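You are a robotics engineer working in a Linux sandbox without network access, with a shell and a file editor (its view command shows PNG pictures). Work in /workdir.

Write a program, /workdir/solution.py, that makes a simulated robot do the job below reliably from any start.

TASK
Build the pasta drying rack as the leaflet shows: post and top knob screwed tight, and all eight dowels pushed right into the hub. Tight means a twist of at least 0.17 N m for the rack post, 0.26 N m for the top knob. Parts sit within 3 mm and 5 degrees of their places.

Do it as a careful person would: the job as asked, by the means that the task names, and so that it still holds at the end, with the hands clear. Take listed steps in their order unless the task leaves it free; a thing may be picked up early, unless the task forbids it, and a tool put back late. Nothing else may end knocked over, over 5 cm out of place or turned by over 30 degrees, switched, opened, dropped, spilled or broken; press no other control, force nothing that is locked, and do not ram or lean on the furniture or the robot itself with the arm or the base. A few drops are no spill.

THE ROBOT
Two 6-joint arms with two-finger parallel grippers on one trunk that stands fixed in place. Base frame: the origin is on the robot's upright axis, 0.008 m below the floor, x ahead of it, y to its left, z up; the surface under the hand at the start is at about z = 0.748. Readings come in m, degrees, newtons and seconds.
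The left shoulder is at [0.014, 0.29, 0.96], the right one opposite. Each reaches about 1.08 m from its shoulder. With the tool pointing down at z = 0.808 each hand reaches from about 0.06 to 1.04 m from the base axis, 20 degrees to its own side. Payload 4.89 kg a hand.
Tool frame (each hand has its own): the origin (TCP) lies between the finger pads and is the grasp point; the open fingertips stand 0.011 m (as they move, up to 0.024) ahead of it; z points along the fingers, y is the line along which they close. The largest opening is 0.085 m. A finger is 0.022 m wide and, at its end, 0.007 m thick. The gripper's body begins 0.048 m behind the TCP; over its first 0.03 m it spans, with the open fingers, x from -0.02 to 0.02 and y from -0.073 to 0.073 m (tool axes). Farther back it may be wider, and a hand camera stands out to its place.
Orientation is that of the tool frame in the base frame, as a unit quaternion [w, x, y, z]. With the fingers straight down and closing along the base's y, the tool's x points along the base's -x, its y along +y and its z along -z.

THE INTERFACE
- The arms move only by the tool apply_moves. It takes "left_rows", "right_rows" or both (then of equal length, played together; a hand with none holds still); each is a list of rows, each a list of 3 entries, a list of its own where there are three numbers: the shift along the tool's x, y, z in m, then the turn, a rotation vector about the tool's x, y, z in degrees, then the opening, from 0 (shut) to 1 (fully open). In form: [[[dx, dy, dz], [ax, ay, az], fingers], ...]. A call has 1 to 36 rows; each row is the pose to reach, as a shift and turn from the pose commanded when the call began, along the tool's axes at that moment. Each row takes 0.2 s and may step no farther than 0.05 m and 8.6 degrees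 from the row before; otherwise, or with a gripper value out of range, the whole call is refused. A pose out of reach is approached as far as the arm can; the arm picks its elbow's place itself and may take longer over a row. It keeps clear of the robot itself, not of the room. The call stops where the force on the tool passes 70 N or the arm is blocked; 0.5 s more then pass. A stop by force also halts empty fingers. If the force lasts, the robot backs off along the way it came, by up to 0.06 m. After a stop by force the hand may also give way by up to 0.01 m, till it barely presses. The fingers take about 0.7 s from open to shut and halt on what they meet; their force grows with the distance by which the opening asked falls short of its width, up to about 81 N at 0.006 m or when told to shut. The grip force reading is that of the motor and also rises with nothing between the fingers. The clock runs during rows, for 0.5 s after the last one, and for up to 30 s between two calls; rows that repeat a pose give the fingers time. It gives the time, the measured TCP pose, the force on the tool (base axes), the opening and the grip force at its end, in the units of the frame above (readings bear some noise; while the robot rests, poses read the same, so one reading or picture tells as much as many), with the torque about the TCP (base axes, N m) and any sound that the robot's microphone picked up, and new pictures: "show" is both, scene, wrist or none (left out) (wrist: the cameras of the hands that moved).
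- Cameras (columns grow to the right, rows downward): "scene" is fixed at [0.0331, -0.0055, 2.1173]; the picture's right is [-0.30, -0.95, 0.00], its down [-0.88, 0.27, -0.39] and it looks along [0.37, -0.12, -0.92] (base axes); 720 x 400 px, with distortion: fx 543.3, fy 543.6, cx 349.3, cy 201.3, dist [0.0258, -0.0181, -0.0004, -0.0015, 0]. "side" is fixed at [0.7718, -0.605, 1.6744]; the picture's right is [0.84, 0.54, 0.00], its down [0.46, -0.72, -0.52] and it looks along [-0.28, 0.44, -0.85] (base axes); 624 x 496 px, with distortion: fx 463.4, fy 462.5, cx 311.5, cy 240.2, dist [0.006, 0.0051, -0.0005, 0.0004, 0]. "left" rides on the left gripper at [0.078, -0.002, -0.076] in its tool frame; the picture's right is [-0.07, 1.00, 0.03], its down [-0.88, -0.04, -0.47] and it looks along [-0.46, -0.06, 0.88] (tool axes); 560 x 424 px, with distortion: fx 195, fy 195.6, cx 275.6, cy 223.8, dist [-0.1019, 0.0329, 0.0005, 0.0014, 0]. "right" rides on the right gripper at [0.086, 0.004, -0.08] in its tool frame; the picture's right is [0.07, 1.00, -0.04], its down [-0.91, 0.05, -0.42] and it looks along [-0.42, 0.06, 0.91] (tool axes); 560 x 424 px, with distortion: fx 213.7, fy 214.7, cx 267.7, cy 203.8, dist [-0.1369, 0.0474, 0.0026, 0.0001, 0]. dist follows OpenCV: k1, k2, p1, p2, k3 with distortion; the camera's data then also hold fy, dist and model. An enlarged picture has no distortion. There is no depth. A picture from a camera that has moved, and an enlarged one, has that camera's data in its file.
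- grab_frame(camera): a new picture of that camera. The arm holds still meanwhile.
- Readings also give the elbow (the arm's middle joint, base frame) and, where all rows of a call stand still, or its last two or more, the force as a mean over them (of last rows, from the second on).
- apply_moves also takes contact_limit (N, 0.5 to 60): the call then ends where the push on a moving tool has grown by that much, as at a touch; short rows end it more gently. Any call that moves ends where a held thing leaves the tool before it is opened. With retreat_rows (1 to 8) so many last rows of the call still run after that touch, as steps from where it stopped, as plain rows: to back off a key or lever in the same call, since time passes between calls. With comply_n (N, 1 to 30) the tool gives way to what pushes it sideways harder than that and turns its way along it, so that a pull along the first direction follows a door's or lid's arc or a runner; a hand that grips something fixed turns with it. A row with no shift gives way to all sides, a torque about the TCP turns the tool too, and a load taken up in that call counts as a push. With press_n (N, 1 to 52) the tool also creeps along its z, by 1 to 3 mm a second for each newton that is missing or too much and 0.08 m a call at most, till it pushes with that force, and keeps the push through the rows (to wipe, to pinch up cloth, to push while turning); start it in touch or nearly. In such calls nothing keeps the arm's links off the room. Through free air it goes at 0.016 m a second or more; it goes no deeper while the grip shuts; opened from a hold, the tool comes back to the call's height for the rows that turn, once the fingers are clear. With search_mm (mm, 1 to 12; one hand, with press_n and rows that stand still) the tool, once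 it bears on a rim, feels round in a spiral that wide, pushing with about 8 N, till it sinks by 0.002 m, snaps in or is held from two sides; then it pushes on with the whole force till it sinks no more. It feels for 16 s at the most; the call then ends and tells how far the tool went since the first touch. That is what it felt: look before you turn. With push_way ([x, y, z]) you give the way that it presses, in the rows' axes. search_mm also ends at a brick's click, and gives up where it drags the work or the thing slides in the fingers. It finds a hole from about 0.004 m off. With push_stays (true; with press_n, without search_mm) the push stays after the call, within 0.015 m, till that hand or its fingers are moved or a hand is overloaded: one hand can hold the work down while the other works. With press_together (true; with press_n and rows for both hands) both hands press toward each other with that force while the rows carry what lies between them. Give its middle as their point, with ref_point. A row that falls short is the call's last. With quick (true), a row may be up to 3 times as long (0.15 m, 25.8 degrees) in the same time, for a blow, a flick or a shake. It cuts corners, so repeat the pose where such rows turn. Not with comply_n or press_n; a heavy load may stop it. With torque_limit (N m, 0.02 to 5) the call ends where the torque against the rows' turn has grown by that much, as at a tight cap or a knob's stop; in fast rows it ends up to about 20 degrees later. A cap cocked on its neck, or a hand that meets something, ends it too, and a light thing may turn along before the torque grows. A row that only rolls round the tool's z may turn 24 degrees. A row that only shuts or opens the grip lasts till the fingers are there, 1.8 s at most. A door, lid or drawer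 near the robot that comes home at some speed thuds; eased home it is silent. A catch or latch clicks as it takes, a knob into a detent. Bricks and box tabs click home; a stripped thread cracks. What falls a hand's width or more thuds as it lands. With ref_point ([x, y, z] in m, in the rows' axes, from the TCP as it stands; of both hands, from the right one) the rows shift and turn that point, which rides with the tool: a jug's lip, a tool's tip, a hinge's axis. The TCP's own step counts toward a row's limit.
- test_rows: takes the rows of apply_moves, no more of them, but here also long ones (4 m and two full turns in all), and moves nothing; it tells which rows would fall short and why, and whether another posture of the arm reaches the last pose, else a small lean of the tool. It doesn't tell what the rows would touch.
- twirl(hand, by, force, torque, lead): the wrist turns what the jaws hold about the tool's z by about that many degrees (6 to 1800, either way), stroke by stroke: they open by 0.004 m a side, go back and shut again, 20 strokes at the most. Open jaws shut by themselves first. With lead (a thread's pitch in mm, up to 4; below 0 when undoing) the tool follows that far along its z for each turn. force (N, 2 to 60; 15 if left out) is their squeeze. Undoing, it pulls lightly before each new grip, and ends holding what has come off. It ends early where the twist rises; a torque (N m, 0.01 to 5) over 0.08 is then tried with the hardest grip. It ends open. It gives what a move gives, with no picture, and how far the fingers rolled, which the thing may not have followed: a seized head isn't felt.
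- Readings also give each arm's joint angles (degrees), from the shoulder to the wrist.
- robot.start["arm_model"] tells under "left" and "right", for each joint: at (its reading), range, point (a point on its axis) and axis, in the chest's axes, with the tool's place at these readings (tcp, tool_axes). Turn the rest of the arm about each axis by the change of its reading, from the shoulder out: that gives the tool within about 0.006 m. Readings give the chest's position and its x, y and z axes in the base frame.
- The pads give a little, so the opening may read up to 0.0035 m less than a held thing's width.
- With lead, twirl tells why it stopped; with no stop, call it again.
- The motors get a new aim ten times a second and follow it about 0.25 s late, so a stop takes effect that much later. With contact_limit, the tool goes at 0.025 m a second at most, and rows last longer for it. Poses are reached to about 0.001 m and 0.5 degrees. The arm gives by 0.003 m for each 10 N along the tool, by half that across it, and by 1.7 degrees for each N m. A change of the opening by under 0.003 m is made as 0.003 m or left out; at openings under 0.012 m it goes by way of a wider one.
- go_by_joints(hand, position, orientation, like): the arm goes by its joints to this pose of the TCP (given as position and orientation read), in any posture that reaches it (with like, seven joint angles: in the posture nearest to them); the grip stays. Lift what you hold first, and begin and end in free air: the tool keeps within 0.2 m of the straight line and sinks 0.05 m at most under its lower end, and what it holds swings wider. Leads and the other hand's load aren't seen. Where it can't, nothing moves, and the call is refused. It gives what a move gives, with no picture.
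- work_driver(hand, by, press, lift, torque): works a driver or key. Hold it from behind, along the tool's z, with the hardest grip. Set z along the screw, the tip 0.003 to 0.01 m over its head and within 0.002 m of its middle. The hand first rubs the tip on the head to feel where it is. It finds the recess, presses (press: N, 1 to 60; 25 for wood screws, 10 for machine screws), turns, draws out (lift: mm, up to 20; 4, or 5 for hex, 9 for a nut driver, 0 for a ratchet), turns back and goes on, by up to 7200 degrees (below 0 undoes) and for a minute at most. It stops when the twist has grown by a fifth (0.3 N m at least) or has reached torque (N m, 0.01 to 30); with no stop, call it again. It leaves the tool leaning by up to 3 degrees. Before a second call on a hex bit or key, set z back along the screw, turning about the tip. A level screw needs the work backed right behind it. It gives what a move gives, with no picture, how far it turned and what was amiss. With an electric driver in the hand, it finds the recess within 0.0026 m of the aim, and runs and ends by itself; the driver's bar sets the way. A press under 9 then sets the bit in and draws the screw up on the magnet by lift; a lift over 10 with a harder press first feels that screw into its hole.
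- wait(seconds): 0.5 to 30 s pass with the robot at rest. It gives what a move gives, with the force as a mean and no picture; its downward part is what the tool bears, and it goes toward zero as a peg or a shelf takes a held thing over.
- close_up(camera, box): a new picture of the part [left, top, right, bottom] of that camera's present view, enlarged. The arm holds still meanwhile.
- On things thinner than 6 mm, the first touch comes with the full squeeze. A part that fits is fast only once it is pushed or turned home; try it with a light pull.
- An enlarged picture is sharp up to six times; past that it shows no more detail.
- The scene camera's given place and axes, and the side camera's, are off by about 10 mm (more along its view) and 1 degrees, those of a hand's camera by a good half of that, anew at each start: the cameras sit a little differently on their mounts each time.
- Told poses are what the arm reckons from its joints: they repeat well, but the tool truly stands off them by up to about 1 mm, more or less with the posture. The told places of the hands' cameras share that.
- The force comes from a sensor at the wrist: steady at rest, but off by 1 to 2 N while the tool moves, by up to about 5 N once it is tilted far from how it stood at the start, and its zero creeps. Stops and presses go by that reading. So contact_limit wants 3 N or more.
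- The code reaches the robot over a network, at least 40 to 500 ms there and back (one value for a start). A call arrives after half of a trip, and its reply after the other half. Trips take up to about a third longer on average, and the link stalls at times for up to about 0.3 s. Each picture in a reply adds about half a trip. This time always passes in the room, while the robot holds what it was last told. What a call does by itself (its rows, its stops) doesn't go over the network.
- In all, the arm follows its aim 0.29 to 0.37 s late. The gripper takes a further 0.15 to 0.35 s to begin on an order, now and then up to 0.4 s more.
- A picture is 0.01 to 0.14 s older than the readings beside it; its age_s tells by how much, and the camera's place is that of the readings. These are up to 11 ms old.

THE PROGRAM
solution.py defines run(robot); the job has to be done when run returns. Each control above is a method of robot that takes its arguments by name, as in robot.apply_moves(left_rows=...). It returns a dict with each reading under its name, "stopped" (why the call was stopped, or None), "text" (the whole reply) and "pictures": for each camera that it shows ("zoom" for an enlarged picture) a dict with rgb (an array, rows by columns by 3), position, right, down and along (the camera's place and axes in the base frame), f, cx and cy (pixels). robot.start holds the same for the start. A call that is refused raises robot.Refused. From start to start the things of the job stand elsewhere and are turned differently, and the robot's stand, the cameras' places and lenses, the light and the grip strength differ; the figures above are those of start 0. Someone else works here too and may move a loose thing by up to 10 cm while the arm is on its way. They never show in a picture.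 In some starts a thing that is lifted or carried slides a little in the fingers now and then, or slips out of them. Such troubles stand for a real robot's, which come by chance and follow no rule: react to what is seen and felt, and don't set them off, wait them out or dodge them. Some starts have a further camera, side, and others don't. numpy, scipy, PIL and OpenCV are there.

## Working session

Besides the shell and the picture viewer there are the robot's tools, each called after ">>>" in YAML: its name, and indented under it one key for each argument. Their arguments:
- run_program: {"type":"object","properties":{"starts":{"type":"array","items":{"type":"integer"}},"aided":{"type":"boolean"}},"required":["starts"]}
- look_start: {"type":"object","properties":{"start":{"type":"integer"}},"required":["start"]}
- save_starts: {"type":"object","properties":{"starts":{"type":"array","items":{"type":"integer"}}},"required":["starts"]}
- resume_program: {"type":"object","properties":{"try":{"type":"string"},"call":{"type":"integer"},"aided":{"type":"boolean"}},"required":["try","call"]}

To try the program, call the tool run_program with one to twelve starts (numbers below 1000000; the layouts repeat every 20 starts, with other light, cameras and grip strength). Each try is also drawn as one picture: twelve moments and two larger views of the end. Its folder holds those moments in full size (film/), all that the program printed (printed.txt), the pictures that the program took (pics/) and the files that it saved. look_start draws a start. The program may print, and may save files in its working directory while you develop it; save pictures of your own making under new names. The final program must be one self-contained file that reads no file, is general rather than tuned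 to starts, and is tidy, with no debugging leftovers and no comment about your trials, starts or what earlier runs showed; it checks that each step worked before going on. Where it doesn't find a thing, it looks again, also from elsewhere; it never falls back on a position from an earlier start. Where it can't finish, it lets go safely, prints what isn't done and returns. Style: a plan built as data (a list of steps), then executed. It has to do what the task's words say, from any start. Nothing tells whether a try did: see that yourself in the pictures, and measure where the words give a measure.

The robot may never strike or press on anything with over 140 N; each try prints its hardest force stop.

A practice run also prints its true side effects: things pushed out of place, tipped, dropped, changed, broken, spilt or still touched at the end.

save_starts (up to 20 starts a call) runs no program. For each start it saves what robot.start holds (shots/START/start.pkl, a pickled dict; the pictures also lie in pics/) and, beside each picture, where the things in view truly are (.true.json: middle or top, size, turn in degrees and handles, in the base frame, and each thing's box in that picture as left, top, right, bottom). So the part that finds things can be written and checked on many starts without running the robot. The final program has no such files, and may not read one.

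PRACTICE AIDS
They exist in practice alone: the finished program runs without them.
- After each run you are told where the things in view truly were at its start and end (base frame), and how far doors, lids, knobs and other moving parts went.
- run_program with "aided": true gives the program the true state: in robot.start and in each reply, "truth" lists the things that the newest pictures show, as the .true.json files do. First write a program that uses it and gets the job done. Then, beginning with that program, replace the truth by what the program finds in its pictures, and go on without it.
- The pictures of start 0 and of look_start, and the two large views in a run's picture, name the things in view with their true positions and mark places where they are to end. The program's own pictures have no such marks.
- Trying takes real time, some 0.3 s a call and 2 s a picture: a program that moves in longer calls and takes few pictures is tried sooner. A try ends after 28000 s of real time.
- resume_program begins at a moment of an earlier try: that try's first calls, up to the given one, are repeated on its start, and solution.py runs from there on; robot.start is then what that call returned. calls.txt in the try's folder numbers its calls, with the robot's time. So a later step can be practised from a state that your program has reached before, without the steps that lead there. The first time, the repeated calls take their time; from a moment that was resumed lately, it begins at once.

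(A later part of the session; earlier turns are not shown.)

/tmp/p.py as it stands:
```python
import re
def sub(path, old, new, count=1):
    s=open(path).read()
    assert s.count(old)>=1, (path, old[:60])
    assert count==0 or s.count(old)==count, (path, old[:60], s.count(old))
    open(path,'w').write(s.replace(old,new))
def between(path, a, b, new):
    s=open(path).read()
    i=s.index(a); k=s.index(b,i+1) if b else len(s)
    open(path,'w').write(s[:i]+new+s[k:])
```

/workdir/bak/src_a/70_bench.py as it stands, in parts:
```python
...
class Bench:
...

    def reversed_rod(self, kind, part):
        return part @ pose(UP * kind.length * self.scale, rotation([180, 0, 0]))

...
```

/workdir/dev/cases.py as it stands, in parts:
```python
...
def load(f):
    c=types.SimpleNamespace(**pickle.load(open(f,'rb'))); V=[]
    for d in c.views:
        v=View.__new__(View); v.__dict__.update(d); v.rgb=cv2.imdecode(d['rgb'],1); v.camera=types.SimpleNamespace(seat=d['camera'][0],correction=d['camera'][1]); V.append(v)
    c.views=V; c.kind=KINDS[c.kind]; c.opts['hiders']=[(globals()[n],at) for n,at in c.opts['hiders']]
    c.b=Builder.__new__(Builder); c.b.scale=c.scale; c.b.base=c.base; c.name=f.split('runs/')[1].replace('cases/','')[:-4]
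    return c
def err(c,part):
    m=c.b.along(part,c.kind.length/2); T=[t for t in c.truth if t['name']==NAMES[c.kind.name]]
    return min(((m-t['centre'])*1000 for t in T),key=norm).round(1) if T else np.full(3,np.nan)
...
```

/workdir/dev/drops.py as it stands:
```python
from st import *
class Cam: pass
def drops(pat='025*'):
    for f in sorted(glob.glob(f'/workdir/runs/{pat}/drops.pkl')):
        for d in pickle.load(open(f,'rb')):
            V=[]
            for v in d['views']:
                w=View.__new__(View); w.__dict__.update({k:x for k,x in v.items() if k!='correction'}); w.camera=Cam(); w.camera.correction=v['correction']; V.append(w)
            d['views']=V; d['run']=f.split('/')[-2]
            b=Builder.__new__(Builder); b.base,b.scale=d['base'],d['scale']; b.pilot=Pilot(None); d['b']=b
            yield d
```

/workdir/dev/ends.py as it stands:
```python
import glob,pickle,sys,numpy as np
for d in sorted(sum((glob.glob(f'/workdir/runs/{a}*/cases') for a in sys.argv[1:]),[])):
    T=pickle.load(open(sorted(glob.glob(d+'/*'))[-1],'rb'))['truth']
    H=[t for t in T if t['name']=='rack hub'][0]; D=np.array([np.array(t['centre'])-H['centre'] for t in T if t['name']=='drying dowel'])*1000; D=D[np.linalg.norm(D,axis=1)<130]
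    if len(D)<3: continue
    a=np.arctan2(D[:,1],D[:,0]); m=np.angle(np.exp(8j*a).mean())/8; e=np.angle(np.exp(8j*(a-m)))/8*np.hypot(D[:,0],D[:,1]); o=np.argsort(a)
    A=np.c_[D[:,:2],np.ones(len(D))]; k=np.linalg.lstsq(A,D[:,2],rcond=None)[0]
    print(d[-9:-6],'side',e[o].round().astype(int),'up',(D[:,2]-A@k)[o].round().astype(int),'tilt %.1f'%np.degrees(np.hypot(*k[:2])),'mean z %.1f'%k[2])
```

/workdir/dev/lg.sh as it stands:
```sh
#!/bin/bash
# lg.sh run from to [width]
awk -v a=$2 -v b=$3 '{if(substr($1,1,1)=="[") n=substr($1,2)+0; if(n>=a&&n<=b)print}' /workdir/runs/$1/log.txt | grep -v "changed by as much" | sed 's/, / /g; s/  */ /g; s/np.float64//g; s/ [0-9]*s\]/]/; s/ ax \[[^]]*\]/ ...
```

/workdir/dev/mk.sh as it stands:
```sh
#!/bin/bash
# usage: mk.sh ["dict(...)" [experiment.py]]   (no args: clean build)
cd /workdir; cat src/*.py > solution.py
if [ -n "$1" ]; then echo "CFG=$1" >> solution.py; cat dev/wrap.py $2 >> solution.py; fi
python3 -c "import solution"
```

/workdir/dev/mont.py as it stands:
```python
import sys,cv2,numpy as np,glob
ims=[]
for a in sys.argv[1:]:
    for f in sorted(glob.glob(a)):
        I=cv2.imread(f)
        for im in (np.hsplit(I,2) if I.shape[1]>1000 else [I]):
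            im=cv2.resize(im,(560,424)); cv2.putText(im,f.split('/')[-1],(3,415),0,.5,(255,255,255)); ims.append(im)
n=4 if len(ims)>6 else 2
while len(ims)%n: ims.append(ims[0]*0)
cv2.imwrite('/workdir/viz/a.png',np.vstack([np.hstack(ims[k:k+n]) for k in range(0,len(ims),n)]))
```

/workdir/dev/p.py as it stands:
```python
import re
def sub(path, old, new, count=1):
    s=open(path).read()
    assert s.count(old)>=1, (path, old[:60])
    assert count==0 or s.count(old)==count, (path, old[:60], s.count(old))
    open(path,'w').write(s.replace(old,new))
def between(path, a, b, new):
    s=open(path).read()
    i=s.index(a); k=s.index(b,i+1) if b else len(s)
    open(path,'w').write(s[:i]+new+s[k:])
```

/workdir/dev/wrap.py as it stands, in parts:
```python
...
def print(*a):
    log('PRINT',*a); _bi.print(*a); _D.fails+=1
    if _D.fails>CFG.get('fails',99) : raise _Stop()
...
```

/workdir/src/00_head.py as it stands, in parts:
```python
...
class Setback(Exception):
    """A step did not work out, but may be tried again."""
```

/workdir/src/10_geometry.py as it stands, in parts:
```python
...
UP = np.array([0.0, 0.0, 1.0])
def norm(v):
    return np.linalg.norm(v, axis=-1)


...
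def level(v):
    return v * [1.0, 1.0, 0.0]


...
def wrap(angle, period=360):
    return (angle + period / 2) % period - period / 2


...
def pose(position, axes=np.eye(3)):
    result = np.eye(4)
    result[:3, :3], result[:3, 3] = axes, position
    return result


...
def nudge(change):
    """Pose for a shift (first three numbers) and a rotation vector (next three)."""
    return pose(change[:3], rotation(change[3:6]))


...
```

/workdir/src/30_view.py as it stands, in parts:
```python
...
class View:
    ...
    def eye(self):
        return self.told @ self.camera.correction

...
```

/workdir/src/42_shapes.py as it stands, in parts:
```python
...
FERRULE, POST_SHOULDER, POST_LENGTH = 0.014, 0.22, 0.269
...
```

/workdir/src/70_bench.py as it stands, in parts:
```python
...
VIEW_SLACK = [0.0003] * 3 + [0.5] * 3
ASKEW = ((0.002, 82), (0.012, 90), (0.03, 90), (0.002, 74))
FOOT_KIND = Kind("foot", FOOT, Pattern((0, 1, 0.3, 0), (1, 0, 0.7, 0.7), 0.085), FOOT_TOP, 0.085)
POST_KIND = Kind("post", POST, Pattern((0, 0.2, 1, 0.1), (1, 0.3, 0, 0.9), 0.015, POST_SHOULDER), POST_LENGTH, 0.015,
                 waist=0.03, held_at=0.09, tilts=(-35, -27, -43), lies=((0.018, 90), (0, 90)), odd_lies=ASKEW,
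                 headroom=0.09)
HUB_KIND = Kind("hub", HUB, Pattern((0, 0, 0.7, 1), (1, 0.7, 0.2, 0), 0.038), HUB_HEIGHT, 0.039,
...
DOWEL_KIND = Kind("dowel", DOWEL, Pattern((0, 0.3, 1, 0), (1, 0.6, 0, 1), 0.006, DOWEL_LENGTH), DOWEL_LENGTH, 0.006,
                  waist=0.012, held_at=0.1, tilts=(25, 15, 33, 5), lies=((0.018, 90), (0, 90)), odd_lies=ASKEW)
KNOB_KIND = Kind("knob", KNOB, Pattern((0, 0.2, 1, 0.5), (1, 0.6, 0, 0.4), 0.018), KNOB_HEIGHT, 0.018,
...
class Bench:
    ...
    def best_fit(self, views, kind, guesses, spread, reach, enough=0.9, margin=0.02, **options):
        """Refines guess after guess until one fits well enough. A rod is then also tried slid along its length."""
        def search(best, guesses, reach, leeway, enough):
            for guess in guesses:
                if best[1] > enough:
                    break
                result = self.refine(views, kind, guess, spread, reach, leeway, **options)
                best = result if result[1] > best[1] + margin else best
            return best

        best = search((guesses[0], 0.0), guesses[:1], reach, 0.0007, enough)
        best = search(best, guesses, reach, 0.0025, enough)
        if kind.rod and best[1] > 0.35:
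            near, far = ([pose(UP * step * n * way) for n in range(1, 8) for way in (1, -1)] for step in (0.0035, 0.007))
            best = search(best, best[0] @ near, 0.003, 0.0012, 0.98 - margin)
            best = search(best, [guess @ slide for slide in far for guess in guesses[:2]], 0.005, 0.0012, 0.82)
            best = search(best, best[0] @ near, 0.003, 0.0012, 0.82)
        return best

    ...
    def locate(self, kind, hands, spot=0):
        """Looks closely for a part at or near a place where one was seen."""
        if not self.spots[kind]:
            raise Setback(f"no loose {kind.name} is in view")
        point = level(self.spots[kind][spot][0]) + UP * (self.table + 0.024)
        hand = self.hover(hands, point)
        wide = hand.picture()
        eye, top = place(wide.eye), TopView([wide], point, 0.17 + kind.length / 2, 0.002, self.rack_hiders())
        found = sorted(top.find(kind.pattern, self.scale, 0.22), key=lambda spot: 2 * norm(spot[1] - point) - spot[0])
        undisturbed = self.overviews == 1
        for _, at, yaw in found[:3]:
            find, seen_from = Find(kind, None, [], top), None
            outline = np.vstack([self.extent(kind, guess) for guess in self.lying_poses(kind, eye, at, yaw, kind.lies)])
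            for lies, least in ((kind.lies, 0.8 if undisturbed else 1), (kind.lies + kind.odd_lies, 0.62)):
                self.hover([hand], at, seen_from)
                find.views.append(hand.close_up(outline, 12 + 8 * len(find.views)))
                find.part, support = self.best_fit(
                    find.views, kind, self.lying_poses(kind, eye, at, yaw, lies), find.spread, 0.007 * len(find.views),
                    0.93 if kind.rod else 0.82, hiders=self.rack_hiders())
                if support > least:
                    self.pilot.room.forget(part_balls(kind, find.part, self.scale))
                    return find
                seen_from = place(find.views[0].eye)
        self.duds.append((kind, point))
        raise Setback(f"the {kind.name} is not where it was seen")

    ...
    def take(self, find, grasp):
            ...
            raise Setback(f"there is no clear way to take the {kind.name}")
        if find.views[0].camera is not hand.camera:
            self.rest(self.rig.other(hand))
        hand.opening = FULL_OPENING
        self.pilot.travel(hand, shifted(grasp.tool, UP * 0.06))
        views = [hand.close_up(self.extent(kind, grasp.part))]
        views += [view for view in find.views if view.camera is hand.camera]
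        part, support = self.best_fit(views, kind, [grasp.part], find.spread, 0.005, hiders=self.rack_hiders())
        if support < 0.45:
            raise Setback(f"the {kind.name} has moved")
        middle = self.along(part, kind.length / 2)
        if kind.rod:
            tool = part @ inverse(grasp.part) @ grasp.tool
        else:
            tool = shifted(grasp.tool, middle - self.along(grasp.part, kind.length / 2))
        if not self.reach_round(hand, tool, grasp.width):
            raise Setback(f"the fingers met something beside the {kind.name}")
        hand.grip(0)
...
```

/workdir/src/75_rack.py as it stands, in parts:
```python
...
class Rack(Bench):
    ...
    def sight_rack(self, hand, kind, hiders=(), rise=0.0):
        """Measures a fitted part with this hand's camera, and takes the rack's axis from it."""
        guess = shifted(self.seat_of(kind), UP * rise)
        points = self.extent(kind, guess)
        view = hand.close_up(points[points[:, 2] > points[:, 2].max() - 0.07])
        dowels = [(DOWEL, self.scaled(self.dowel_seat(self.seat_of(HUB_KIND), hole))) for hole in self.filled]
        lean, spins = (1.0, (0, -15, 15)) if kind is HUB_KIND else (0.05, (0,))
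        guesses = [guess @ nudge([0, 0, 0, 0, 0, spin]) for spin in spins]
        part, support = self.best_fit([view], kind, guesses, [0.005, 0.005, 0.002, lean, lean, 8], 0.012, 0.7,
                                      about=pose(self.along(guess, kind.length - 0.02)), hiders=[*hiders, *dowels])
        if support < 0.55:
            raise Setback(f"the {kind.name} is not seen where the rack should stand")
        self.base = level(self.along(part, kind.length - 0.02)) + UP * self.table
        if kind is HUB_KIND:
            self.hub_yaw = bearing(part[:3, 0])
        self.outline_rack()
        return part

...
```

```bash
cd /workdir/dev; sed -i '/if kind is KNOB_KIND: out/d' drop_check.py; cat > sups.py <<'EOF'
import collections,glob,pickle,sys
S=collections.defaultdict(list)
for f in sorted(sum((glob.glob(f'/workdir/runs/{a}*/cases/*.pkl') for a in sys.argv[1:]),[])):
    c=pickle.load(open(f,'rb'))
    if 'result' in c: S[f.split('/')[-1][5:-4]].append((round(c['result'][1],2),f.split('/')[3][-3:]))
for k,v in S.items(): print(k,len(v),' '.join('%s@%s'%x for x in sorted(x for x in v if x[1] not in('120','130'))[:9]))
EOF
python3 sups.py 039 04 & python3 drop_check.py 2>&1 | sed 's/  */ /g' | cut -c1-130; wait
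```

```text
locate_knob 63 0.89@117 0.94@115 0.94@122 0.95@117 0.96@118 0.96@118 0.96@133 0.97@124 0.97@124
take_knob 39 0.89@117 0.91@124 0.92@115 0.92@119 0.93@126 0.93@136 0.93@136 0.94@115 0.94@117
locate_post 23 0.91@111 0.92@118 0.92@136 0.94@124 0.94@126 0.94@127 0.94@133 0.94@134 0.95@122
take_post 21 0.83@111 0.92@127 0.93@128 0.93@134 0.95@103 0.95@105 0.95@115 0.96@117 0.97@118
sight_load_post 22 0.94@117 0.95@105 0.96@118 0.96@129 0.96@132 0.97@103 0.97@111 0.97@122 0.97@128
sight_rack_foot 22 0.92@122 0.94@105 0.96@128 0.97@117 1.0@101 1.0@103 1.0@111 1.0@115 1.0@118
sight_rack_post 46 0.83@105 0.84@118 0.85@103 0.85@117 0.85@119 0.85@128 0.85@129 0.85@132 0.86@127
locate_hub 37 0.11@115 0.13@115 0.13@115 0.14@115 0.15@115 0.16@115 0.19@115 0.19@115 0.2@115
take_hub 23 0.85@105 0.86@117 0.86@126 0.86@136 0.88@122 0.88@129 0.89@115 0.89@118 0.89@122
sight_load_hub 20 0.78@136 0.81@126 0.82@133 0.83@105 0.83@124 0.83@124 0.84@122 0.84@134 0.85@101
sight_rack_hub 542 0.67@133 0.69@133 0.69@133 0.7@133 0.7@133 0.7@133 0.71@133 0.72@126 0.72@133
locate_dowel 201 0.31@117 0.41@117 0.89@127 0.93@115 0.93@127 0.95@115 0.95@122 0.95@122 0.95@136
take_dowel 162 0.89@127 0.93@127 0.94@115 0.95@122 0.95@122 0.95@136 0.96@105 0.96@118 0.96@122
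sight_load_dowel 337 0.77@127 0.8@127 0.81@127 0.82@127 0.83@127 0.83@127 0.83@128 0.83@129 0.84@117
sight_load_knob 18 0.79@128 0.82@132 0.83@103 0.83@126 0.85@129 0.86@101 0.86@105 0.86@115 0.88@127
sight_rack_knob 18 0.73@103 0.8@117 0.81@129 0.82@119 0.82@122 0.83@134 0.83@136 0.84@124 0.85@105
press_dowel_dowel 31 0.97@119 0.97@128 0.97@128 0.98@117 0.98@124 0.99@115 0.99@117 0.99@117 0.99@117
102 knob z16 t0 sc 0.96 d1 | 1.00 e[1 0 1] t0 0s | 0.97 e[1 0 1] t0 0s 
102 knob z16 t180 sc 0.84 d1 | 0.90 e[1 0 2] t180 0s | 0.89 e[1 0 2] t179 0s 
103 knob z17 t180 sc 0.54 d3 | 0.86 e[0 0 1] t180 0s | 0.85 e[0 0 1] t180 0s 
103 hub z20 t0 sc 0.78 d0 | 0.94 e[0 0 0] t0 0s | 0.92 e[0 0 0] t0 0s 
103 hub z41 t0 sc 0.61 d4 | 0.86 e[0 0 1] t0 0s | 0.86 e[0 0 1] t0 0s 
103 dowel z6 t90 sc 0.42 d4 | 0.76 e[0 0 1] t89 2s | 0.77 e[ 0 -1 0] t90 5s 
103 dowel z23 t103 sc 0.77 d7 | 0.98 e[ 0 -1 -15] t93 0s | 0.90 e[ 1 0 -1] t103 2s 
103 dowel z6 t90 sc 0.49 d2 | 0.75 e[ 0 0 -1] t90 2s | 0.74 e[ 0 0 -1] t90 5s 
103 post z15 t90 sc 0.72 d24 | 0.96 e[ 0 0 -1] t90 0s | 0.97 e[-1 0 0] t90 0s 
104 knob z40 t0 sc 0.33 d13 | 1.00 e[0 0 1] t0 0s | 0.99 e[0 0 0] t0 0s 
104 hub z20 t0 sc 0.88 d4 | 0.91 e[0 1 1] t0 0s | 0.89 e[0 1 1] t0 0s 
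104 hub z25 t147 sc 0.58 d6 | 0.28 e[-2 -9 -4] t180 0s | 0.80 e[-1 0 1] t147 15s 
104 dowel z6 t90 sc 0.79 d9 | 1.00 e[0 0 1] t91 0s | 1.00 e[0 0 0] t90 0s 
104 dowel z29 t90 sc 0.46 d2 | 1.00 e[ 0 0 -1] t89 0s | 1.00 e[1 1 1] t90 0s 
104 dowel z6 t90 sc 0.66 d6 | 0.97 e[0 0 0] t90 0s | 0.96 e[0 0 0] t90 0s 
104 dowel z24 t81 sc 0.69 d6 | 1.00 e[3 2 2] t88 0s | 1.00 e[ 1 0 -1] t82 0s 
104 post z15 t90 sc 0.48 d12 | 0.92 e[0 0 1] t91 1s | 0.92 e[0 0 1] t90 3s 
116 hub z20 t0 sc 0.81 d0 | 0.96 e[1 0 1] t0 0s | 0.91 e[1 0 0] t0 0s 
116 hub z42 t0 sc 0.60 d2 | 0.90 e[0 0 1] t0 0s | 0.88 e[0 0 1] t0 0s 
```

```bash
cd /workdir && cat > dev/t.py <<'EOF'
from p import *
between('src/70_bench.py','''            near, far = (''','''        return best

    def sight_load''','''            near, far = ([pose(UP * step * n * way) for n in range(1, 7) for way in (1, -1)] for step in (0.004, 0.007))
            best = search(best, best[0] @ near, 0.003, 0.0012, 0.98 - margin)
            reversed_ = [best[0] @ nudge([0, 0, POST_SHOULDER * self.scale, 180, 0, 0])] * (kind is POST_KIND)
            others = [guess @ slide for slide in [np.eye(4), *far] for guess in [guesses[0], *reversed_]]
            best = search(best, others, 0.005, 0.0012, 0.82)
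            best = search(best, best[0] @ near, 0.003, 0.0012, 0.82)
''')
sub('src/70_bench.py','reversed_','backward',2)
sub('src/70_bench.py','A rod is then also tried slid along its length.','A rod is also tried slid along, or end for end.')
sub('src/70_bench.py','ASKEW = ((0.002, 82),','FALLEN = ((0, 90), (0.002, 82),')
sub('src/70_bench.py','lies=((0.018, 90), (0, 90)), odd_lies=ASKEW,\n                 headroom=0.09)','lies=((0.018, 90),), odd_lies=FALLEN, headroom=0.09)')
sub('src/70_bench.py','lies=((0.018, 90), (0, 90)), odd_lies=ASKEW)','lies=((0.018, 90),), odd_lies=FALLEN)')
sub('src/70_bench.py','''        point = level(self.spots[kind][spot][0]) + UP * (self.table + 0.024)
''','''        point, old_yaw = self.spots[kind][spot]
        point = level(point) + UP * (self.table + 0.024)
''')
sub('src/70_bench.py','''        undisturbed = self.overviews == 1
        for _, at, yaw in found[:3]:
''','''        for _, at, yaw in found[:3]:
            as_before = abs(wrap(yaw - old_yaw, 180)) < 15 and norm(at - point) < 0.015 + kind.length / 5
            in_one_view = 0.84 if as_before and self.overviews == 1 else 1
            in_two_views = 0.62 if not kind.rod else 0.72 if as_before else 0.84
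''')
sub('src/70_bench.py','''((kind.lies, 0.8 if undisturbed else 1), (kind.lies + kind.odd_lies, 0.62)):''','''((kind.lies, in_one_view), (kind.lies + kind.odd_lies, in_two_views)):''')
sub('src/70_bench.py','''if support < 0.45:
            raise Setback(f"the {kind.name} has moved")''','''if support < 0.55:
            raise Setback(f"the {kind.name} has moved")''')
EOF
python3 dev/t.py; dev/mk.sh "dict(fails=10)"; awk 'length>120' src/*.py; cd dev; cat > t2.py <<'EOF'
from cases import *
for f in sorted(glob.glob('/workdir/runs/043_start130/cases/*locate_post.pkl')):
    c=load(f); t=time.time(); p,s=c.b.best_fit(c.views,c.kind,c.guesses,*c.args,**c.opts)
    print(c.name,len(c.views),'%.2f -> %.2f'%(c.result[1],s),err(c,p),'%.1fs'%(time.time()-t))
EOF
python3 t2.py & python3 drop_check.py 2>&1 | grep "dowel\|post\|rror" | sed 's/  */ /g' | cut -c1-130; wait
```

```text
043_start130/0056_locate_post 1 0.65 -> 0.77 [-13.   44.    1.3] 2.6s
043_start130/0058_locate_post 2 0.70 -> 0.94 [ 0.5 -0.3  0.6] 4.3s
043_start130/0104_locate_post 1 0.45 -> 0.88 [0.2 0.1 0.1] 1.1s
043_start130/0106_locate_post 2 0.62 -> 0.86 [0.2 0.3 0. ] 4.2s
103 dowel z6 t90 sc 0.42 d4 | 0.76 e[0 0 5] t88 1s | 0.77 e[ 0 -1 0] t90 5s 
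103 dowel z23 t103 sc 0.77 d7 | 0.82 e[-7 -4 -3] t92 0s | 0.90 e[ 1 0 -1] t103 2s 
103 dowel z6 t90 sc 0.49 d2 | 0.73 e[0 0 6] t88 1s | 0.74 e[ 0 0 -1] t90 4s 
103 post z15 t90 sc 0.72 d24 | 0.99 e[-1 0 -1] t90 1s | 0.97 e[-1 0 0] t90 0s 
104 dowel z6 t90 sc 0.79 d9 | 1.00 e[0 0 1] t91 0s | 1.00 e[0 0 0] t90 0s 
104 dowel z29 t90 sc 0.46 d2 | 1.00 e[ 0 0 -1] t89 0s | 1.00 e[1 1 1] t90 0s 
104 dowel z6 t90 sc 0.66 d6 | 0.99 e[1 0 0] t91 0s | 0.96 e[0 0 0] t90 0s 
104 dowel z24 t81 sc 0.69 d6 | 1.00 e[3 2 2] t88 0s | 1.00 e[ 1 0 -1] t82 0s 
104 post z15 t90 sc 0.48 d12 | 0.92 e[0 0 1] t91 1s | 0.92 e[0 0 1] t90 2s 
```

```bash
cd /workdir && cat > dev/t.py <<'EOF'
from p import *
sub('src/70_bench.py','[guesses[0], *backward]]','[guesses[0], best[0], *backward]]')
EOF
python3 dev/t.py; dev/mk.sh "dict(fails=10)"; awk 'length>120' src/*.py; cd dev; python3 t2.py
```

```text
043_start130/0056_locate_post 1 0.65 -> 0.93 [ 0.7 -0.6  0.3] 1.2s
043_start130/0058_locate_post 2 0.70 -> 0.94 [ 0.5 -0.3  0.6] 3.5s
043_start130/0104_locate_post 1 0.45 -> 0.88 [0.2 0.1 0.1] 1.3s
043_start130/0106_locate_post 2 0.62 -> 0.86 [0.2 0.3 0. ] 3.5s
```

>>> run_program:
  starts: [120,130,127,128,121,123,125,131,135,137]
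  aided: true

```text
start 120: the program ran to its end; ended at 1551 s after 767 calls; force stops 0; side effects: none; picture: runs/044_start120/film.png
truly, at the start (base frame, m): marble foot middle [0.659, -0.197, 0.765], turned 9.0 degrees; rack hub middle [0.574, -0.019, 0.77], turned -90.0 degrees; drying dowel middle [0.656, 0.264, 0.774], turned -134.0 degrees; drying dowel middle [0.626, 0.228, 0.774], turned -134.0 degrees; drying dowel middle [0.595, 0.192, 0.774], turned -134.0 degrees; drying dowel middle [0.558, 0.164, 0.774], turned -134.0 degrees; drying dowel middle [0.439, -0.394, 0.774], turned -71.0 degrees; drying dowel middle [0.458, -0.438, 0.774], turned -71.0 degrees; drying dowel middle [0.466, -0.483, 0.774], turned -71.0 degrees; drying dowel middle [0.484, -0.526, 0.774], turned -71.0 degrees; rack post middle [0.455, -0.06, 0.784], turned 18.0 degrees; top knob middle [0.634, -0.382, 0.766], turned 11.0 degrees; dowel cradle middle [0.462, -0.46, 0.76], turned -71.0 degrees; dowel cradle middle [0.609, 0.211, 0.76], turned -134.0 degrees; tumbler middle [0.577, -0.676, 0.794], turned 122.0 degrees; balsamic bottle middle [0.73, -0.597, 0.824], turned 98.0 degrees
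truly, at the end (base frame, m): marble foot middle [0.661, -0.196, 0.765], turned 3.0 degrees; rack hub middle [0.661, -0.195, 1.032], turned -60.0 degrees; drying dowel middle [0.61, -0.105, 1.022], turned -151.0 degrees; drying dowel middle [0.751, -0.145, 1.022], turned -61.0 degrees; drying dowel middle [0.711, -0.286, 1.021], turned -151.0 degrees; drying dowel middle [0.57, -0.246, 1.022], turned -61.0 degrees; drying dowel middle [0.56, -0.169, 1.02], turned 75.0 degrees; drying dowel middle [0.633, -0.295, 1.02], turned 165.0 degrees; drying dowel middle [0.761, -0.222, 1.021], turned -105.0 degrees; drying dowel middle [0.688, -0.095, 1.02], turned 165.0 degrees; rack post middle [0.661, -0.196, 0.917], turned 174.0 degrees; top knob middle [0.661, -0.196, 1.072], turned -79.0 degrees; dowel cradle middle [0.462, -0.46, 0.76], turned -71.0 degrees
Trying to put the top knob where the dowels will not overhang it: the knob is not where it was seen
Trying to slide the hub onto the post: the fingers did not close on the hub
The rack is built.

start 130: the program ran to its end; ended at 1293 s after 725 calls; force stops 0; side effects: none; picture: runs/044_start130/film.png
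truly, at the start (base frame, m): marble foot middle [0.795, -0.014, 0.751], turned 5.0 degrees; rack hub middle [0.652, 0.093, 0.755], turned -123.0 degrees; drying dowel middle [0.663, 0.409, 0.759], turned -109.0 degrees; drying dowel middle [0.652, 0.37, 0.759], turned -109.0 degrees; drying dowel middle [0.642, 0.331, 0.759], turned -109.0 degrees; drying dowel middle [0.624, 0.294, 0.759], turned -109.0 degrees; drying dowel middle [0.862, -0.264, 0.759], turned -92.0 degrees; drying dowel middle [0.863, -0.303, 0.759], turned -92.0 degrees; drying dowel middle [0.856, -0.345, 0.759], turned -92.0 degrees; drying dowel middle [0.857, -0.385, 0.759], turned -92.0 degrees; rack post middle [0.591, -0.063, 0.767], turned -163.0 degrees; top knob middle [0.767, -0.178, 0.752], turned -80.0 degrees; tumbler middle [0.64, -0.296, 0.782], turned 93.0 degrees; dowel cradle middle [0.86, -0.324, 0.747], turned -92.0 degrees; post cradle middle [0.584, -0.042, 0.75], turned 17.0 degrees; dowel cradle middle [0.646, 0.35, 0.747], turned -109.0 degrees
truly, at the end (base frame, m): marble foot middle [0.794, -0.014, 0.751], turned -1.0 degrees; rack hub middle [0.794, -0.014, 0.984], turned -47.0 degrees; drying dowel middle [0.727, -0.076, 0.975], turned -47.0 degrees; drying dowel middle [0.732, 0.052, 0.976], turned -137.0 degrees; drying dowel middle [0.856, -0.08, 0.975], turned 43.0 degrees; drying dowel middle [0.86, 0.048, 0.975], turned 133.0 degrees; drying dowel middle [0.703, -0.012, 0.975], turned -91.0 degrees; drying dowel middle [0.796, 0.076, 0.975], turned 179.0 degrees; drying dowel middle [0.791, -0.105, 0.974], turned -1.0 degrees; drying dowel middle [0.884, -0.017, 0.974], turned -91.0 degrees; rack post middle [0.794, -0.014, 0.884], turned -150.0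 degrees; top knob middle [0.794, -0.014, 1.019], turned 45.0 degrees
The rack is built.

start 127: the program ran to its end; ended at 1344 s after 658 calls; force stops 0; side effects: none; picture: runs/044_start127/film.png
truly, at the start (base frame, m): marble foot middle [0.72, 0.109, 0.761], turned 125.0 degrees; rack hub middle [0.627, 0.259, 0.765], turned -88.0 degrees; drying dowel middle [0.648, 0.532, 0.769], turned -93.0 degrees; drying dowel middle [0.648, 0.492, 0.769], turned -93.0 degrees; drying dowel middle [0.648, 0.452, 0.769], turned -93.0 degrees; drying dowel middle [0.641, 0.412, 0.769], turned -93.0 degrees; drying dowel middle [0.592, -0.102, 0.769], turned -118.0 degrees; drying dowel middle [0.575, -0.139, 0.769], turned -118.0 degrees; drying dowel middle [0.552, -0.172, 0.769], turned -118.0 degrees; drying dowel middle [0.536, -0.208, 0.769], turned -118.0 degrees; rack post middle [0.511, 0.131, 0.777], turned -12.0 degrees; top knob middle [0.822, -0.027, 0.762], turned -147.0 degrees; pink salt rock middle [0.742, -0.272, 0.801], turned -54.0 degrees; dowel cradle middle [0.563, -0.156, 0.757], turned -118.0 degrees; dowel cradle middle [0.647, 0.472, 0.757], turned -93.0 degrees; leaflet middle [0.928, 0.387, 0.889], turned -81.0 degrees
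truly, at the end (base frame, m): marble foot middle [0.727, 0.105, 0.761], turned 104.0 degrees; rack hub middle [0.727, 0.105, 0.991], turned 125.0 degrees; drying dowel middle [0.8, 0.158, 0.983], turned 125.0 degrees; drying dowel middle [0.675, 0.179, 0.984], turned -145.0 degrees; drying dowel middle [0.778, 0.032, 0.983], turned 35.0 degrees; drying dowel middle [0.653, 0.054, 0.983], turned -55.0 degrees; drying dowel middle [0.743, 0.194, 0.981], turned 169.0 degrees; drying dowel middle [0.639, 0.121, 0.982], turned -101.0 degrees; drying dowel middle [0.711, 0.017, 0.982], turned -11.0 degrees; drying dowel middle [0.815, 0.09, 0.982], turned 79.0 degrees; rack post middle [0.727, 0.105, 0.893], turned 137.0 degrees; top knob middle [0.727, 0.105, 1.026], turned -153.0 degrees
The rack is built.

start 128: the program ran to its end; ended at 1574 s after 861 calls; force stops 0; side effects: none; picture: runs/044_start128/film.png
truly, at the start (base frame, m): marble foot middle [0.643, -0.164, 0.748], turned -179.0 degrees; rack hub middle [0.691, 0.064, 0.752], turned -98.0 degrees; drying dowel middle [0.555, 0.212, 0.756], turned -118.0 degrees; drying dowel middle [0.537, 0.173, 0.756], turned -118.0 degrees; drying dowel middle [0.52, 0.133, 0.756], turned -118.0 degrees; drying dowel middle [0.495, 0.099, 0.756], turned -118.0 degrees; drying dowel middle [0.482, -0.336, 0.756], turned -124.0 degrees; drying dowel middle [0.461, -0.373, 0.756], turned -124.0 degrees; drying dowel middle [0.431, -0.406, 0.756], turned -124.0 degrees; drying dowel middle [0.41, -0.442, 0.756], turned -124.0 degrees; rack post middle [0.471, -0.102, 0.765], turned -11.0 degrees; top knob middle [0.723, -0.287, 0.749], turned 59.0 degrees; dowel cradle middle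 [0.446, -0.39, 0.744], turned -124.0 degrees; post cradle middle [0.477, -0.078, 0.747], turned -11.0 degrees; dowel cradle middle [0.527, 0.153, 0.744], turned -118.0 degrees; leaflet middle [0.906, 0.094, 0.859], turned -86.0 degrees
truly, at the end (base frame, m): marble foot middle [0.651, -0.165, 0.748], turned -179.0 degrees; rack hub middle [0.651, -0.165, 0.993], turned -100.0 degrees; drying dowel middle [0.595, -0.087, 0.986], turned -144.0 degrees; drying dowel middle [0.573, -0.22, 0.985], turned -54.0 degrees; drying dowel middle [0.706, -0.242, 0.984], turned 36.0 degrees; drying dowel middle [0.728, -0.11, 0.983], turned 126.0 degrees; drying dowel middle [0.635, -0.259, 0.982], turned 171.0 degrees; drying dowel middle [0.745, -0.181, 0.982], turned -100.0 degrees; drying dowel middle [0.667, -0.071, 0.983], turned -10.0 degrees; drying dowel middle [0.557, -0.15, 0.982], turned 81.0 degrees; rack post middle [0.651, -0.165, 0.888], turned -41.0 degrees; top knob middle [0.651, -0.165, 1.029], turned -75.0 degrees
The rack is built.

start 121: the program ran to its end; ended at 1142 s after 597 calls; force stops 0; side effects: none; picture: runs/044_start121/film.png
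truly, at the start (base frame, m): marble foot middle [0.706, -0.052, 0.75], turned -69.0 degrees; rack hub middle [0.644, 0.095, 0.754], turned -97.0 degrees; drying dowel middle [0.653, 0.303, 0.758], turned -127.0 degrees; drying dowel middle [0.63, 0.267, 0.758], turned -127.0 degrees; drying dowel middle [0.607, 0.231, 0.758], turned -127.0 degrees; drying dowel middle [0.577, 0.201, 0.758], turned -127.0 degrees; drying dowel middle [0.641, -0.341, 0.758], turned -55.0 degrees; drying dowel middle [0.668, -0.374, 0.758], turned -55.0 degrees; drying dowel middle [0.688, -0.413, 0.758], turned -55.0 degrees; drying dowel middle [0.714, -0.446, 0.758], turned -55.0 degrees; rack post middle [0.482, -0.075, 0.767], turned 171.0 degrees; top knob middle [0.565, -0.215, 0.751], turned -65.0 degrees; dowel cradle middle [0.678, -0.394, 0.745], turned -55.0 degrees; spray bottle middle [0.868, -0.303, 0.869], turned 26.0 degrees; dowel cradle middle [0.617, 0.25, 0.745], turned -127.0 degrees; post cradle middle [0.485, -0.051, 0.749], turned -9.0 degrees
truly, at the end (base frame, m): marble foot middle [0.707, -0.051, 0.75], turned -73.0 degrees; rack hub middle [0.707, -0.051, 0.993], turned -9.0 degrees; drying dowel middle [0.801, -0.066, 0.985], turned 81.0 degrees; drying dowel middle [0.723, 0.042, 0.983], turned -9.0 degrees; drying dowel middle [0.614, -0.036, 0.983], turned 81.0 degrees; drying dowel middle [0.693, -0.145, 0.984], turned 172.0 degrees; drying dowel middle [0.784, 0.005, 0.986], turned 126.0 degrees; drying dowel middle [0.651, 0.026, 0.985], turned -144.0 degrees; drying dowel middle [0.763, -0.128, 0.985], turned 36.0 degrees; drying dowel middle [0.63, -0.107, 0.985], turned -54.0 degrees; rack post middle [0.707, -0.051, 0.889], turned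 93.0 degrees; top knob middle [0.707, -0.051, 1.03], turned -73.0 degrees
The rack is built.

start 123: the program ran to its end; ended at 1197 s after 753 calls; force stops 0; side effects: none; picture: runs/044_start123/film.png
truly, at the start (base frame, m): marble foot middle [0.682, 0.086, 0.755], turned 96.0 degrees; rack hub middle [0.654, 0.261, 0.759], turned -96.0 degrees; drying dowel middle [0.606, 0.478, 0.763], turned -97.0 degrees; drying dowel middle [0.603, 0.435, 0.763], turned -97.0 degrees; drying dowel middle [0.601, 0.393, 0.763], turned -97.0 degrees; drying dowel middle [0.589, 0.351, 0.763], turned -97.0 degrees; drying dowel middle [0.524, -0.193, 0.763], turned -65.0 degrees; drying dowel middle [0.544, -0.229, 0.763], turned -65.0 degrees; drying dowel middle [0.557, -0.272, 0.763], turned -65.0 degrees; drying dowel middle [0.577, -0.308, 0.763], turned -65.0 degrees; rack post middle [0.496, 0.044, 0.771], turned -146.0 degrees; top knob middle [0.659, -0.141, 0.756], turned -59.0 degrees; dowel cradle middle [0.551, -0.251, 0.75], turned -65.0 degrees; chilli oil bottle middle [0.475, -0.469, 0.839], turned 80.0 degrees; dowel cradle middle [0.601, 0.414, 0.75], turned -97.0 degrees; leaflet middle [0.9, 0.279, 0.876], turned -86.0 degrees
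truly, at the end (base frame, m): marble foot middle [0.686, 0.089, 0.755], turned 95.0 degrees; rack hub middle [0.686, 0.089, 0.999], turned 174.0 degrees; drying dowel middle [0.781, 0.079, 0.99], turned 84.0 degrees; drying dowel middle [0.676, -0.005, 0.989], turned -6.0 degrees; drying dowel middle [0.591, 0.099, 0.989], turned -96.0 degrees; drying dowel middle [0.696, 0.184, 0.989], turned 174.0 degrees; drying dowel middle [0.76, 0.15, 0.99], turned 130.0 degrees; drying dowel middle [0.626, 0.164, 0.989], turned -141.0 degrees; drying dowel middle [0.746, 0.016, 0.99], turned -141.0 degrees; drying dowel middle [0.612, 0.029, 0.992], turned 129.0 degrees; rack post middle [0.686, 0.089, 0.894], turned -10.0 degrees; top knob middle [0.686, 0.089, 1.036], turned 28.0 degrees; chilli oil bottle middle [0.475, -0.469, 0.839], turned 80.0 degrees
The rack is built.

start 125: the program ran to its end; ended at 1274 s after 692 calls; force stops 0; side effects: none; picture: runs/044_start125/film.png
truly, at the start (base frame, m): marble foot middle [0.704, 0.015, 0.76], turned -96.0 degrees; rack hub middle [0.545, 0.2, 0.764], turned -121.0 degrees; drying dowel middle [0.651, 0.434, 0.768], turned -98.0 degrees; drying dowel middle [0.648, 0.39, 0.768], turned -98.0 degrees; drying dowel middle [0.644, 0.346, 0.768], turned -98.0 degrees; drying dowel middle [0.632, 0.303, 0.768], turned -98.0 degrees; drying dowel middle [0.601, -0.201, 0.768], turned -88.0 degrees; drying dowel middle [0.605, -0.244, 0.768], turned -88.0 degrees; drying dowel middle [0.601, -0.289, 0.768], turned -88.0 degrees; drying dowel middle [0.605, -0.332, 0.768], turned -88.0 degrees; rack post middle [0.525, 0.005, 0.777], turned 171.0 degrees; top knob middle [0.585, -0.1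, 0.761], turned -106.0 degrees; chilli oil bottle middle [0.776, -0.229, 0.844], turned -134.0 degrees; dowel cradle middle [0.603, -0.267, 0.755], turned -88.0 degrees; dowel cradle middle [0.644, 0.368, 0.755], turned -98.0 degrees; leaflet middle [0.954, 0.221, 0.878], turned -92.0 degrees
truly, at the end (base frame, m): marble foot middle [0.706, 0.017, 0.76], turned -97.0 degrees; rack hub middle [0.706, 0.017, 1.013], turned -89.0 degrees; drying dowel middle [0.635, 0.085, 1.004], turned -134.0 degrees; drying dowel middle [0.638, -0.054, 1.004], turned -44.0 degrees; drying dowel middle [0.777, -0.052, 1.004], turned 46.0 degrees; drying dowel middle [0.775, 0.088, 1.003], turned 136.0 degrees; drying dowel middle [0.805, 0.019, 1.002], turned 91.0 degrees; drying dowel middle [0.708, -0.082, 1.002], turned 1.0 degrees; drying dowel middle [0.704, 0.115, 1.002], turned -179.0 degrees; drying dowel middle [0.608, 0.015, 1.003], turned -90.0 degrees; rack post middle [0.706, 0.017, 0.904], turned -73.0 degrees; top knob middle [0.706, 0.017, 1.051], turned 116.0 degrees
Trying to start the top knob on its thread: the fingers did not close on the knob
The rack is built.

start 131: the program ran to its end; ended at 1255 s after 775 calls; force stops 0; side effects: none; picture: runs/044_start131/film.png
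truly, at the start (base frame, m): marble foot middle [0.601, 0.043, 0.754], turned -13.0 degrees; rack hub middle [0.605, 0.243, 0.758], turned -129.0 degrees; drying dowel middle [0.441, 0.465, 0.762], turned -114.0 degrees; drying dowel middle [0.427, 0.426, 0.762], turned -114.0 degrees; drying dowel middle [0.412, 0.387, 0.762], turned -114.0 degrees; drying dowel middle [0.39, 0.352, 0.762], turned -114.0 degrees; drying dowel middle [0.628, -0.14, 0.762], turned -88.0 degrees; drying dowel middle [0.633, -0.18, 0.762], turned -88.0 degrees; drying dowel middle [0.628, -0.223, 0.762], turned -88.0 degrees; drying dowel middle [0.632, -0.263, 0.762], turned -88.0 degrees; rack post middle [0.333, 0.032, 0.771], turned 26.0 degrees; top knob middle [0.647, -0.083, 0.755], turned 15.0 degrees; leaflet middle [0.815, 0.289, 0.881], turned -83.0 degrees; dowel cradle middle [0.63, -0.202, 0.75], turned -88.0 degrees; dowel cradle middle [0.418, 0.407, 0.75], turned -114.0 degrees; chilli oil bottle middle [0.85, -0.037, 0.84], turned -147.0 degrees
truly, at the end (base frame, m): marble foot middle [0.603, 0.043, 0.754], turned 18.0 degrees; rack hub middle [0.603, 0.043, 0.992], turned -96.0 degrees; drying dowel middle [0.613, 0.136, 0.984], turned -7.0 degrees; drying dowel middle [0.511, 0.054, 0.984], turned 83.0 degrees; drying dowel middle [0.592, -0.049, 0.984], turned 174.0 degrees; drying dowel middle [0.695, 0.033, 0.983], turned -96.0 degrees; drying dowel middle [0.661, -0.029, 0.982], turned 39.0 degrees; drying dowel middle [0.53, -0.014, 0.982], turned -51.0 degrees; drying dowel middle [0.675, 0.102, 0.983], turned 129.0 degrees; drying dowel middle [0.545, 0.116, 0.983], turned -141.0 degrees; rack post middle [0.603, 0.043, 0.89], turned 41.0 degrees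; top knob middle [0.603, 0.043, 1.028], turned -145.0 degrees
Trying to stand the post on the foot's stud: the post has shifted too far in the fingers
The rack is built.

start 135: the program ran to its end; ended at 1264 s after 751 calls; force stops 0; side effects: none; picture: runs/044_start135/film.png
truly, at the start (base frame, m): marble foot middle [0.647, 0.055, 0.763], turned -82.0 degrees; rack hub middle [0.627, 0.242, 0.767], turned 172.0 degrees; drying dowel middle [0.545, 0.448, 0.771], turned -83.0 degrees; drying dowel middle [0.554, 0.404, 0.771], turned -83.0 degrees; drying dowel middle [0.563, 0.36, 0.771], turned -83.0 degrees; drying dowel middle [0.562, 0.315, 0.771], turned -83.0 degrees; drying dowel middle [0.722, -0.168, 0.771], turned -110.0 degrees; drying dowel middle [0.71, -0.211, 0.771], turned -110.0 degrees; drying dowel middle [0.689, -0.252, 0.771], turned -110.0 degrees; drying dowel middle [0.676, -0.295, 0.771], turned -110.0 degrees; rack post middle [0.475, 0.097, 0.781], turned 5.0 degrees; top knob middle [0.688, -0.091, 0.764], turned -67.0 degrees; leaflet middle [0.88, 0.243, 0.881], turned -77.0 degrees; dowel cradle middle [0.557, 0.382, 0.758], turned -83.0 degrees; dowel cradle middle [0.699, -0.231, 0.758], turned -110.0 degrees; post cradle middle [0.474, 0.123, 0.762], turned 4.0 degrees
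truly, at the end (base frame, m): marble foot middle [0.655, 0.057, 0.763], turned -91.0 degrees; rack hub middle [0.655, 0.056, 1.019], turned 3.0 degrees; drying dowel middle [0.581, 0.123, 1.011], turned -132.0 degrees; drying dowel middle [0.722, 0.13, 1.011], turned 138.0 degrees; drying dowel middle [0.729, -0.011, 1.01], turned 48.0 degrees; drying dowel middle [0.588, -0.017, 1.01], turned -42.0 degrees; drying dowel middle [0.66, -0.043, 1.009], turned -177.0 degrees; drying dowel middle [0.65, 0.156, 1.008], turned 3.0 degrees; drying dowel middle [0.555, 0.051, 1.009], turned -87.0 degrees; drying dowel middle [0.755, 0.062, 1.009], turned -87.0 degrees; rack post middle [0.655, 0.057, 0.91], turned 13.0 degrees; top knob middle [0.655, 0.057, 1.058], turned -179.0 degrees
The rack is built.

start 137: the program ran to its end; ended at 1428 s after 684 calls; force stops 0; side effects: none; picture: runs/044_start137/film.png
truly, at the start (base frame, m): marble foot middle [0.708, -0.067, 0.759], turned -173.0 degrees; rack hub middle [0.626, 0.17, 0.763], turned -18.0 degrees; drying dowel middle [0.62, 0.374, 0.767], turned -88.0 degrees; drying dowel middle [0.624, 0.334, 0.767], turned -88.0 degrees; drying dowel middle [0.628, 0.293, 0.767], turned -88.0 degrees; drying dowel middle [0.624, 0.252, 0.767], turned -88.0 degrees; drying dowel middle [0.412, -0.288, 0.767], turned -64.0 degrees; drying dowel middle [0.432, -0.322, 0.767], turned -64.0 degrees; drying dowel middle [0.445, -0.363, 0.767], turned -64.0 degrees; drying dowel middle [0.465, -0.397, 0.767], turned -64.0 degrees; rack post middle [0.5, -0.086, 0.775], turned 179.0 degrees; top knob middle [0.763, -0.241, 0.76], turned -178.0 degrees; balsamic bottle middle [0.633, -0.29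, 0.82], turned -88.0 degrees; dowel cradle middle [0.625, 0.313, 0.755], turned -88.0 degrees; post cradle middle [0.5, -0.063, 0.758], turned -1.0 degrees; dowel cradle middle [0.439, -0.343, 0.755], turned -64.0 degrees
truly, at the end (base frame, m): marble foot middle [0.711, -0.063, 0.759], turned 169.0 degrees; rack hub middle [0.711, -0.063, 0.991], turned 137.0 degrees; drying dowel middle [0.621, -0.066, 0.982], turned -89.0 degrees; drying dowel middle [0.709, 0.027, 0.982], turned -179.0 degrees; drying dowel middle [0.802, -0.061, 0.982], turned 92.0 degrees; drying dowel middle [0.714, -0.154, 0.981], turned 2.0 degrees; drying dowel middle [0.773, 0.003, 0.983], turned -43.0 degrees; drying dowel middle [0.777, -0.125, 0.984], turned -133.0 degrees; drying dowel middle [0.645, -0.001, 0.984], turned -133.0 degrees; drying dowel middle [0.649, -0.129, 0.984], turned -43.0 degrees; rack post middle [0.711, -0.063, 0.892], turned -79.0 degrees; top knob middle [0.711, -0.063, 1.026], turned 80.0 degrees
The rack is built.
```

```bash
cd /workdir && cp -r src bak/src_d; python3 dev/ends.py 044; python3 dev/sum.py 044 | cut -c1-260; dev/lg.sh 044_start131 55 110 170 | grep -v spots | head -20; cat runs/044_start131/printed.txt; grep -h note runs/044*/log.txt | sed 's/^[^]]*\]//; s/[-0-9.]\+/N/g' | cut -c1-150 | sort | uniq -c | sort -rn | head
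```

```text
120 side [0 0 0 1 0 1 0 1] up [ 1 -1  1  0  0 -1  1 -1] tilt 0.2 mean z -10.6
121 side [ 0  1  0  0  0 -1  0  0] up [ 2 -1  0  1  1 -2  1 -1] tilt 0.5 mean z -8.3
123 side [ 1  1  1  0  0  0  0 -1] up [-1  2 -1  0  1  0 -1  0] tilt 0.2 mean z -9.0
125 side [0 0 0 0 0 0 0 1] up [ 0  0 -1  1 -1  1 -1  0] tilt 0.3 mean z -9.6
127 side [ 1  0  1 -1  0 -1  0  0] up [ 1  0  0 -1  1 -1  1 -1] tilt 0.2 mean z -8.2
128 side [ 0  0  0 -1 -1  0  0  1] up [ 1 -1  1 -1  1 -1  2 -2] tilt 0.4 mean z -9.5
130 side [ 0 -1  0  0  0  0  0 -1] up [-1  0 -1  1 -1  0 -1  1] tilt 0.4 mean z -8.7
131 side [0 0 0 0 0 0 0 0] up [ 1 -1  1 -1  0  0  1 -1] tilt 0.3 mean z -8.9
135 side [1 0 1 0 0 0 1 0] up [-1  0  0  1 -1  1 -2  1] tilt 0.2 mean z -9.1
137 side [1 0 1 0 0 0 0 1] up [-1  1 -1  1 -1  1 -1  1] tilt 0.4 mean z -7.9
120 s1.08 turned 1290,2620 T 0.48,0.32,0.47 fr 6/10 nothome 242:29.6/24.8 n10 maxcost 0.9 routes 43:3.68 sup 
     [95 262s]   note ['the right tool went since the first touch: [0.0004, -0.0004, -0.0009]']
121 s0.98 turned 1360,1780 T 0.42,0.66 fr 13/22 nothome  n8 maxcost 0.9 routes  sup 
123 s0.99 turned 1480,2090 T 0.70,0.66 fr 5/10 nothome 379:-0.4/0.0 n17 maxcost 0.9 routes  sup 
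125 s1.03 turned 1540,2310 T 0.57,0.66 fr 9/16 nothome 337:29.6/24.1 n9 maxcost 0.9 routes  sup 
     [151 350s]   note ['the left tool went since the first touch: [-0.0001, -0.0002, -0.0003]']
127 s0.93 turned 1270,1910 T 0.50,0.50 fr 36/42 nothome  n8 maxcost 0.8 routes  sup 
     [130 327s]   note ['the left tool went since the first touch: [-0.0002, -0.0019, -0.0003]']
128 s0.99 turned 1520,2000 T 0.47,0.72 fr 30/41 nothome 202:30.9/24.1 281:28.8/24.1 359:29.2/23.7 437:27.9/23.4 525:30.1/23.6 603:27.9/23.7 680:28.1/23.7 n15 maxcost 0.9 routes  sup 
130 s0.94 turned 1540,2020 T 0.69,0.67 fr 37/41 nothome  n8 maxcost 5.7 routes 179:3.96 185:2.62 sup 
131 s0.96 turned 1760,1950 T 0.34,0.29,0.67 fr 0/30 nothome  n9 maxcost 0.8 routes  sup 
135 s1.04 turned 1750,2290 T 0.50,0.72 fr 20/30 nothome 279:29.6/24.7 355:31.5/24.7 n10 maxcost 0.9 routes  sup 
     [69 172s]   note ['the left tool went since the first touch: [0.0058, -0.0007, -0.0044]']
137 s0.94 turned 1540,2270 T 0.64,0.45,0.66 fr 16/31 nothome  n8 maxcost 1.2 routes  sup 
[57] locate post at [313 72 768] sup 0.90 err [-20.3 40.3 -3. ] tilt 90 1
[57] grasp cost 0.23 left z [0.24 -0.49 -0.84]
[64] fetched left w 0.0287 in_hand [70.836 0. 58.363] [-0.82 -0. -0.572]
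[67] load post at [537 86 880] sup 0.98 err [0.9 -0.7 -1. ] tilt 179 in_hand [-103.433 -0.002 -62.948] [0.829 -0.002 0.559]
[68] rack left foot at [603 43 755] sup 1.00 err [-1.5 0.6 0.8] tilt 0 yaw 0.0
[68] PRINT Trying to stand the post on the foot's stud: the post has shifted too far in the fingers
[82] == STEP 2 stand the post on the foot's stud real 224
[88] locate post at [313 73 770] sup 0.98 err [-0.6 0.1 -1. ] tilt 90 2
[88] grasp cost 0.26 right z [0.25 -0.52 -0.82]
[97] fetched right w 0.0281 in_hand [71.672 -0. 57.143] [-0.822 0. -0.569]
[99] load post at [543 -7 927] sup 0.96 err [-1.5 -0.6 -0.6] tilt 2 in_hand [72.145 0.228 54.43 ] [-0.822 0.004 -0.569]
[100] rack right foot at [606 42 755] sup 1.00 err [-0.4 0. 1. ] tilt 0 yaw 0.0
[106] == STEP 3 screw the post tight real 265
[107] TRUE foot [606 42 754] y-15 t0 post [606 42 895] y51 t0 hub [605 243 758] y-129 t0 knob [450 -170 755] y-2 t0
[107] DOWELS []
[109] rack right post at [607 43 895] sup 0.91 err [0.5 0.6 -0.1] tilt 0 yaw 0.0
Trying to stand the post on the foot's stud: the post has shifted too far in the fingers
The rack is built.
     25    note ["stopped in row N (right hand): the force on the tool changed by as much as was asked; the commanded pose now lies on the row's line, as far 
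     19    note ["stopped in row N (left hand): the force on the tool changed by as much as was asked; the commanded pose now lies on the row's line, as far a
      3    note ['the left tool went since the first touch: [N, N, N]']
      1    note ['the right tool went since the first touch: [N, N, N]']
```

```bash
cd /workdir/runs/044_start131; python3 ../../dev/mont.py pics/070_left.png pics/069_left.png pics/071_left.png fits/057_locate.jpg fits/0[56][0-9]_take.jpg 2>&1 | tail -1; ls pics | grep -E "^0(6|7).*png" | tr '\n' ' '
```

```text
063_right.png 064_zoom.png 068_left.png 071_zoom.png 074_zoom.png 
```

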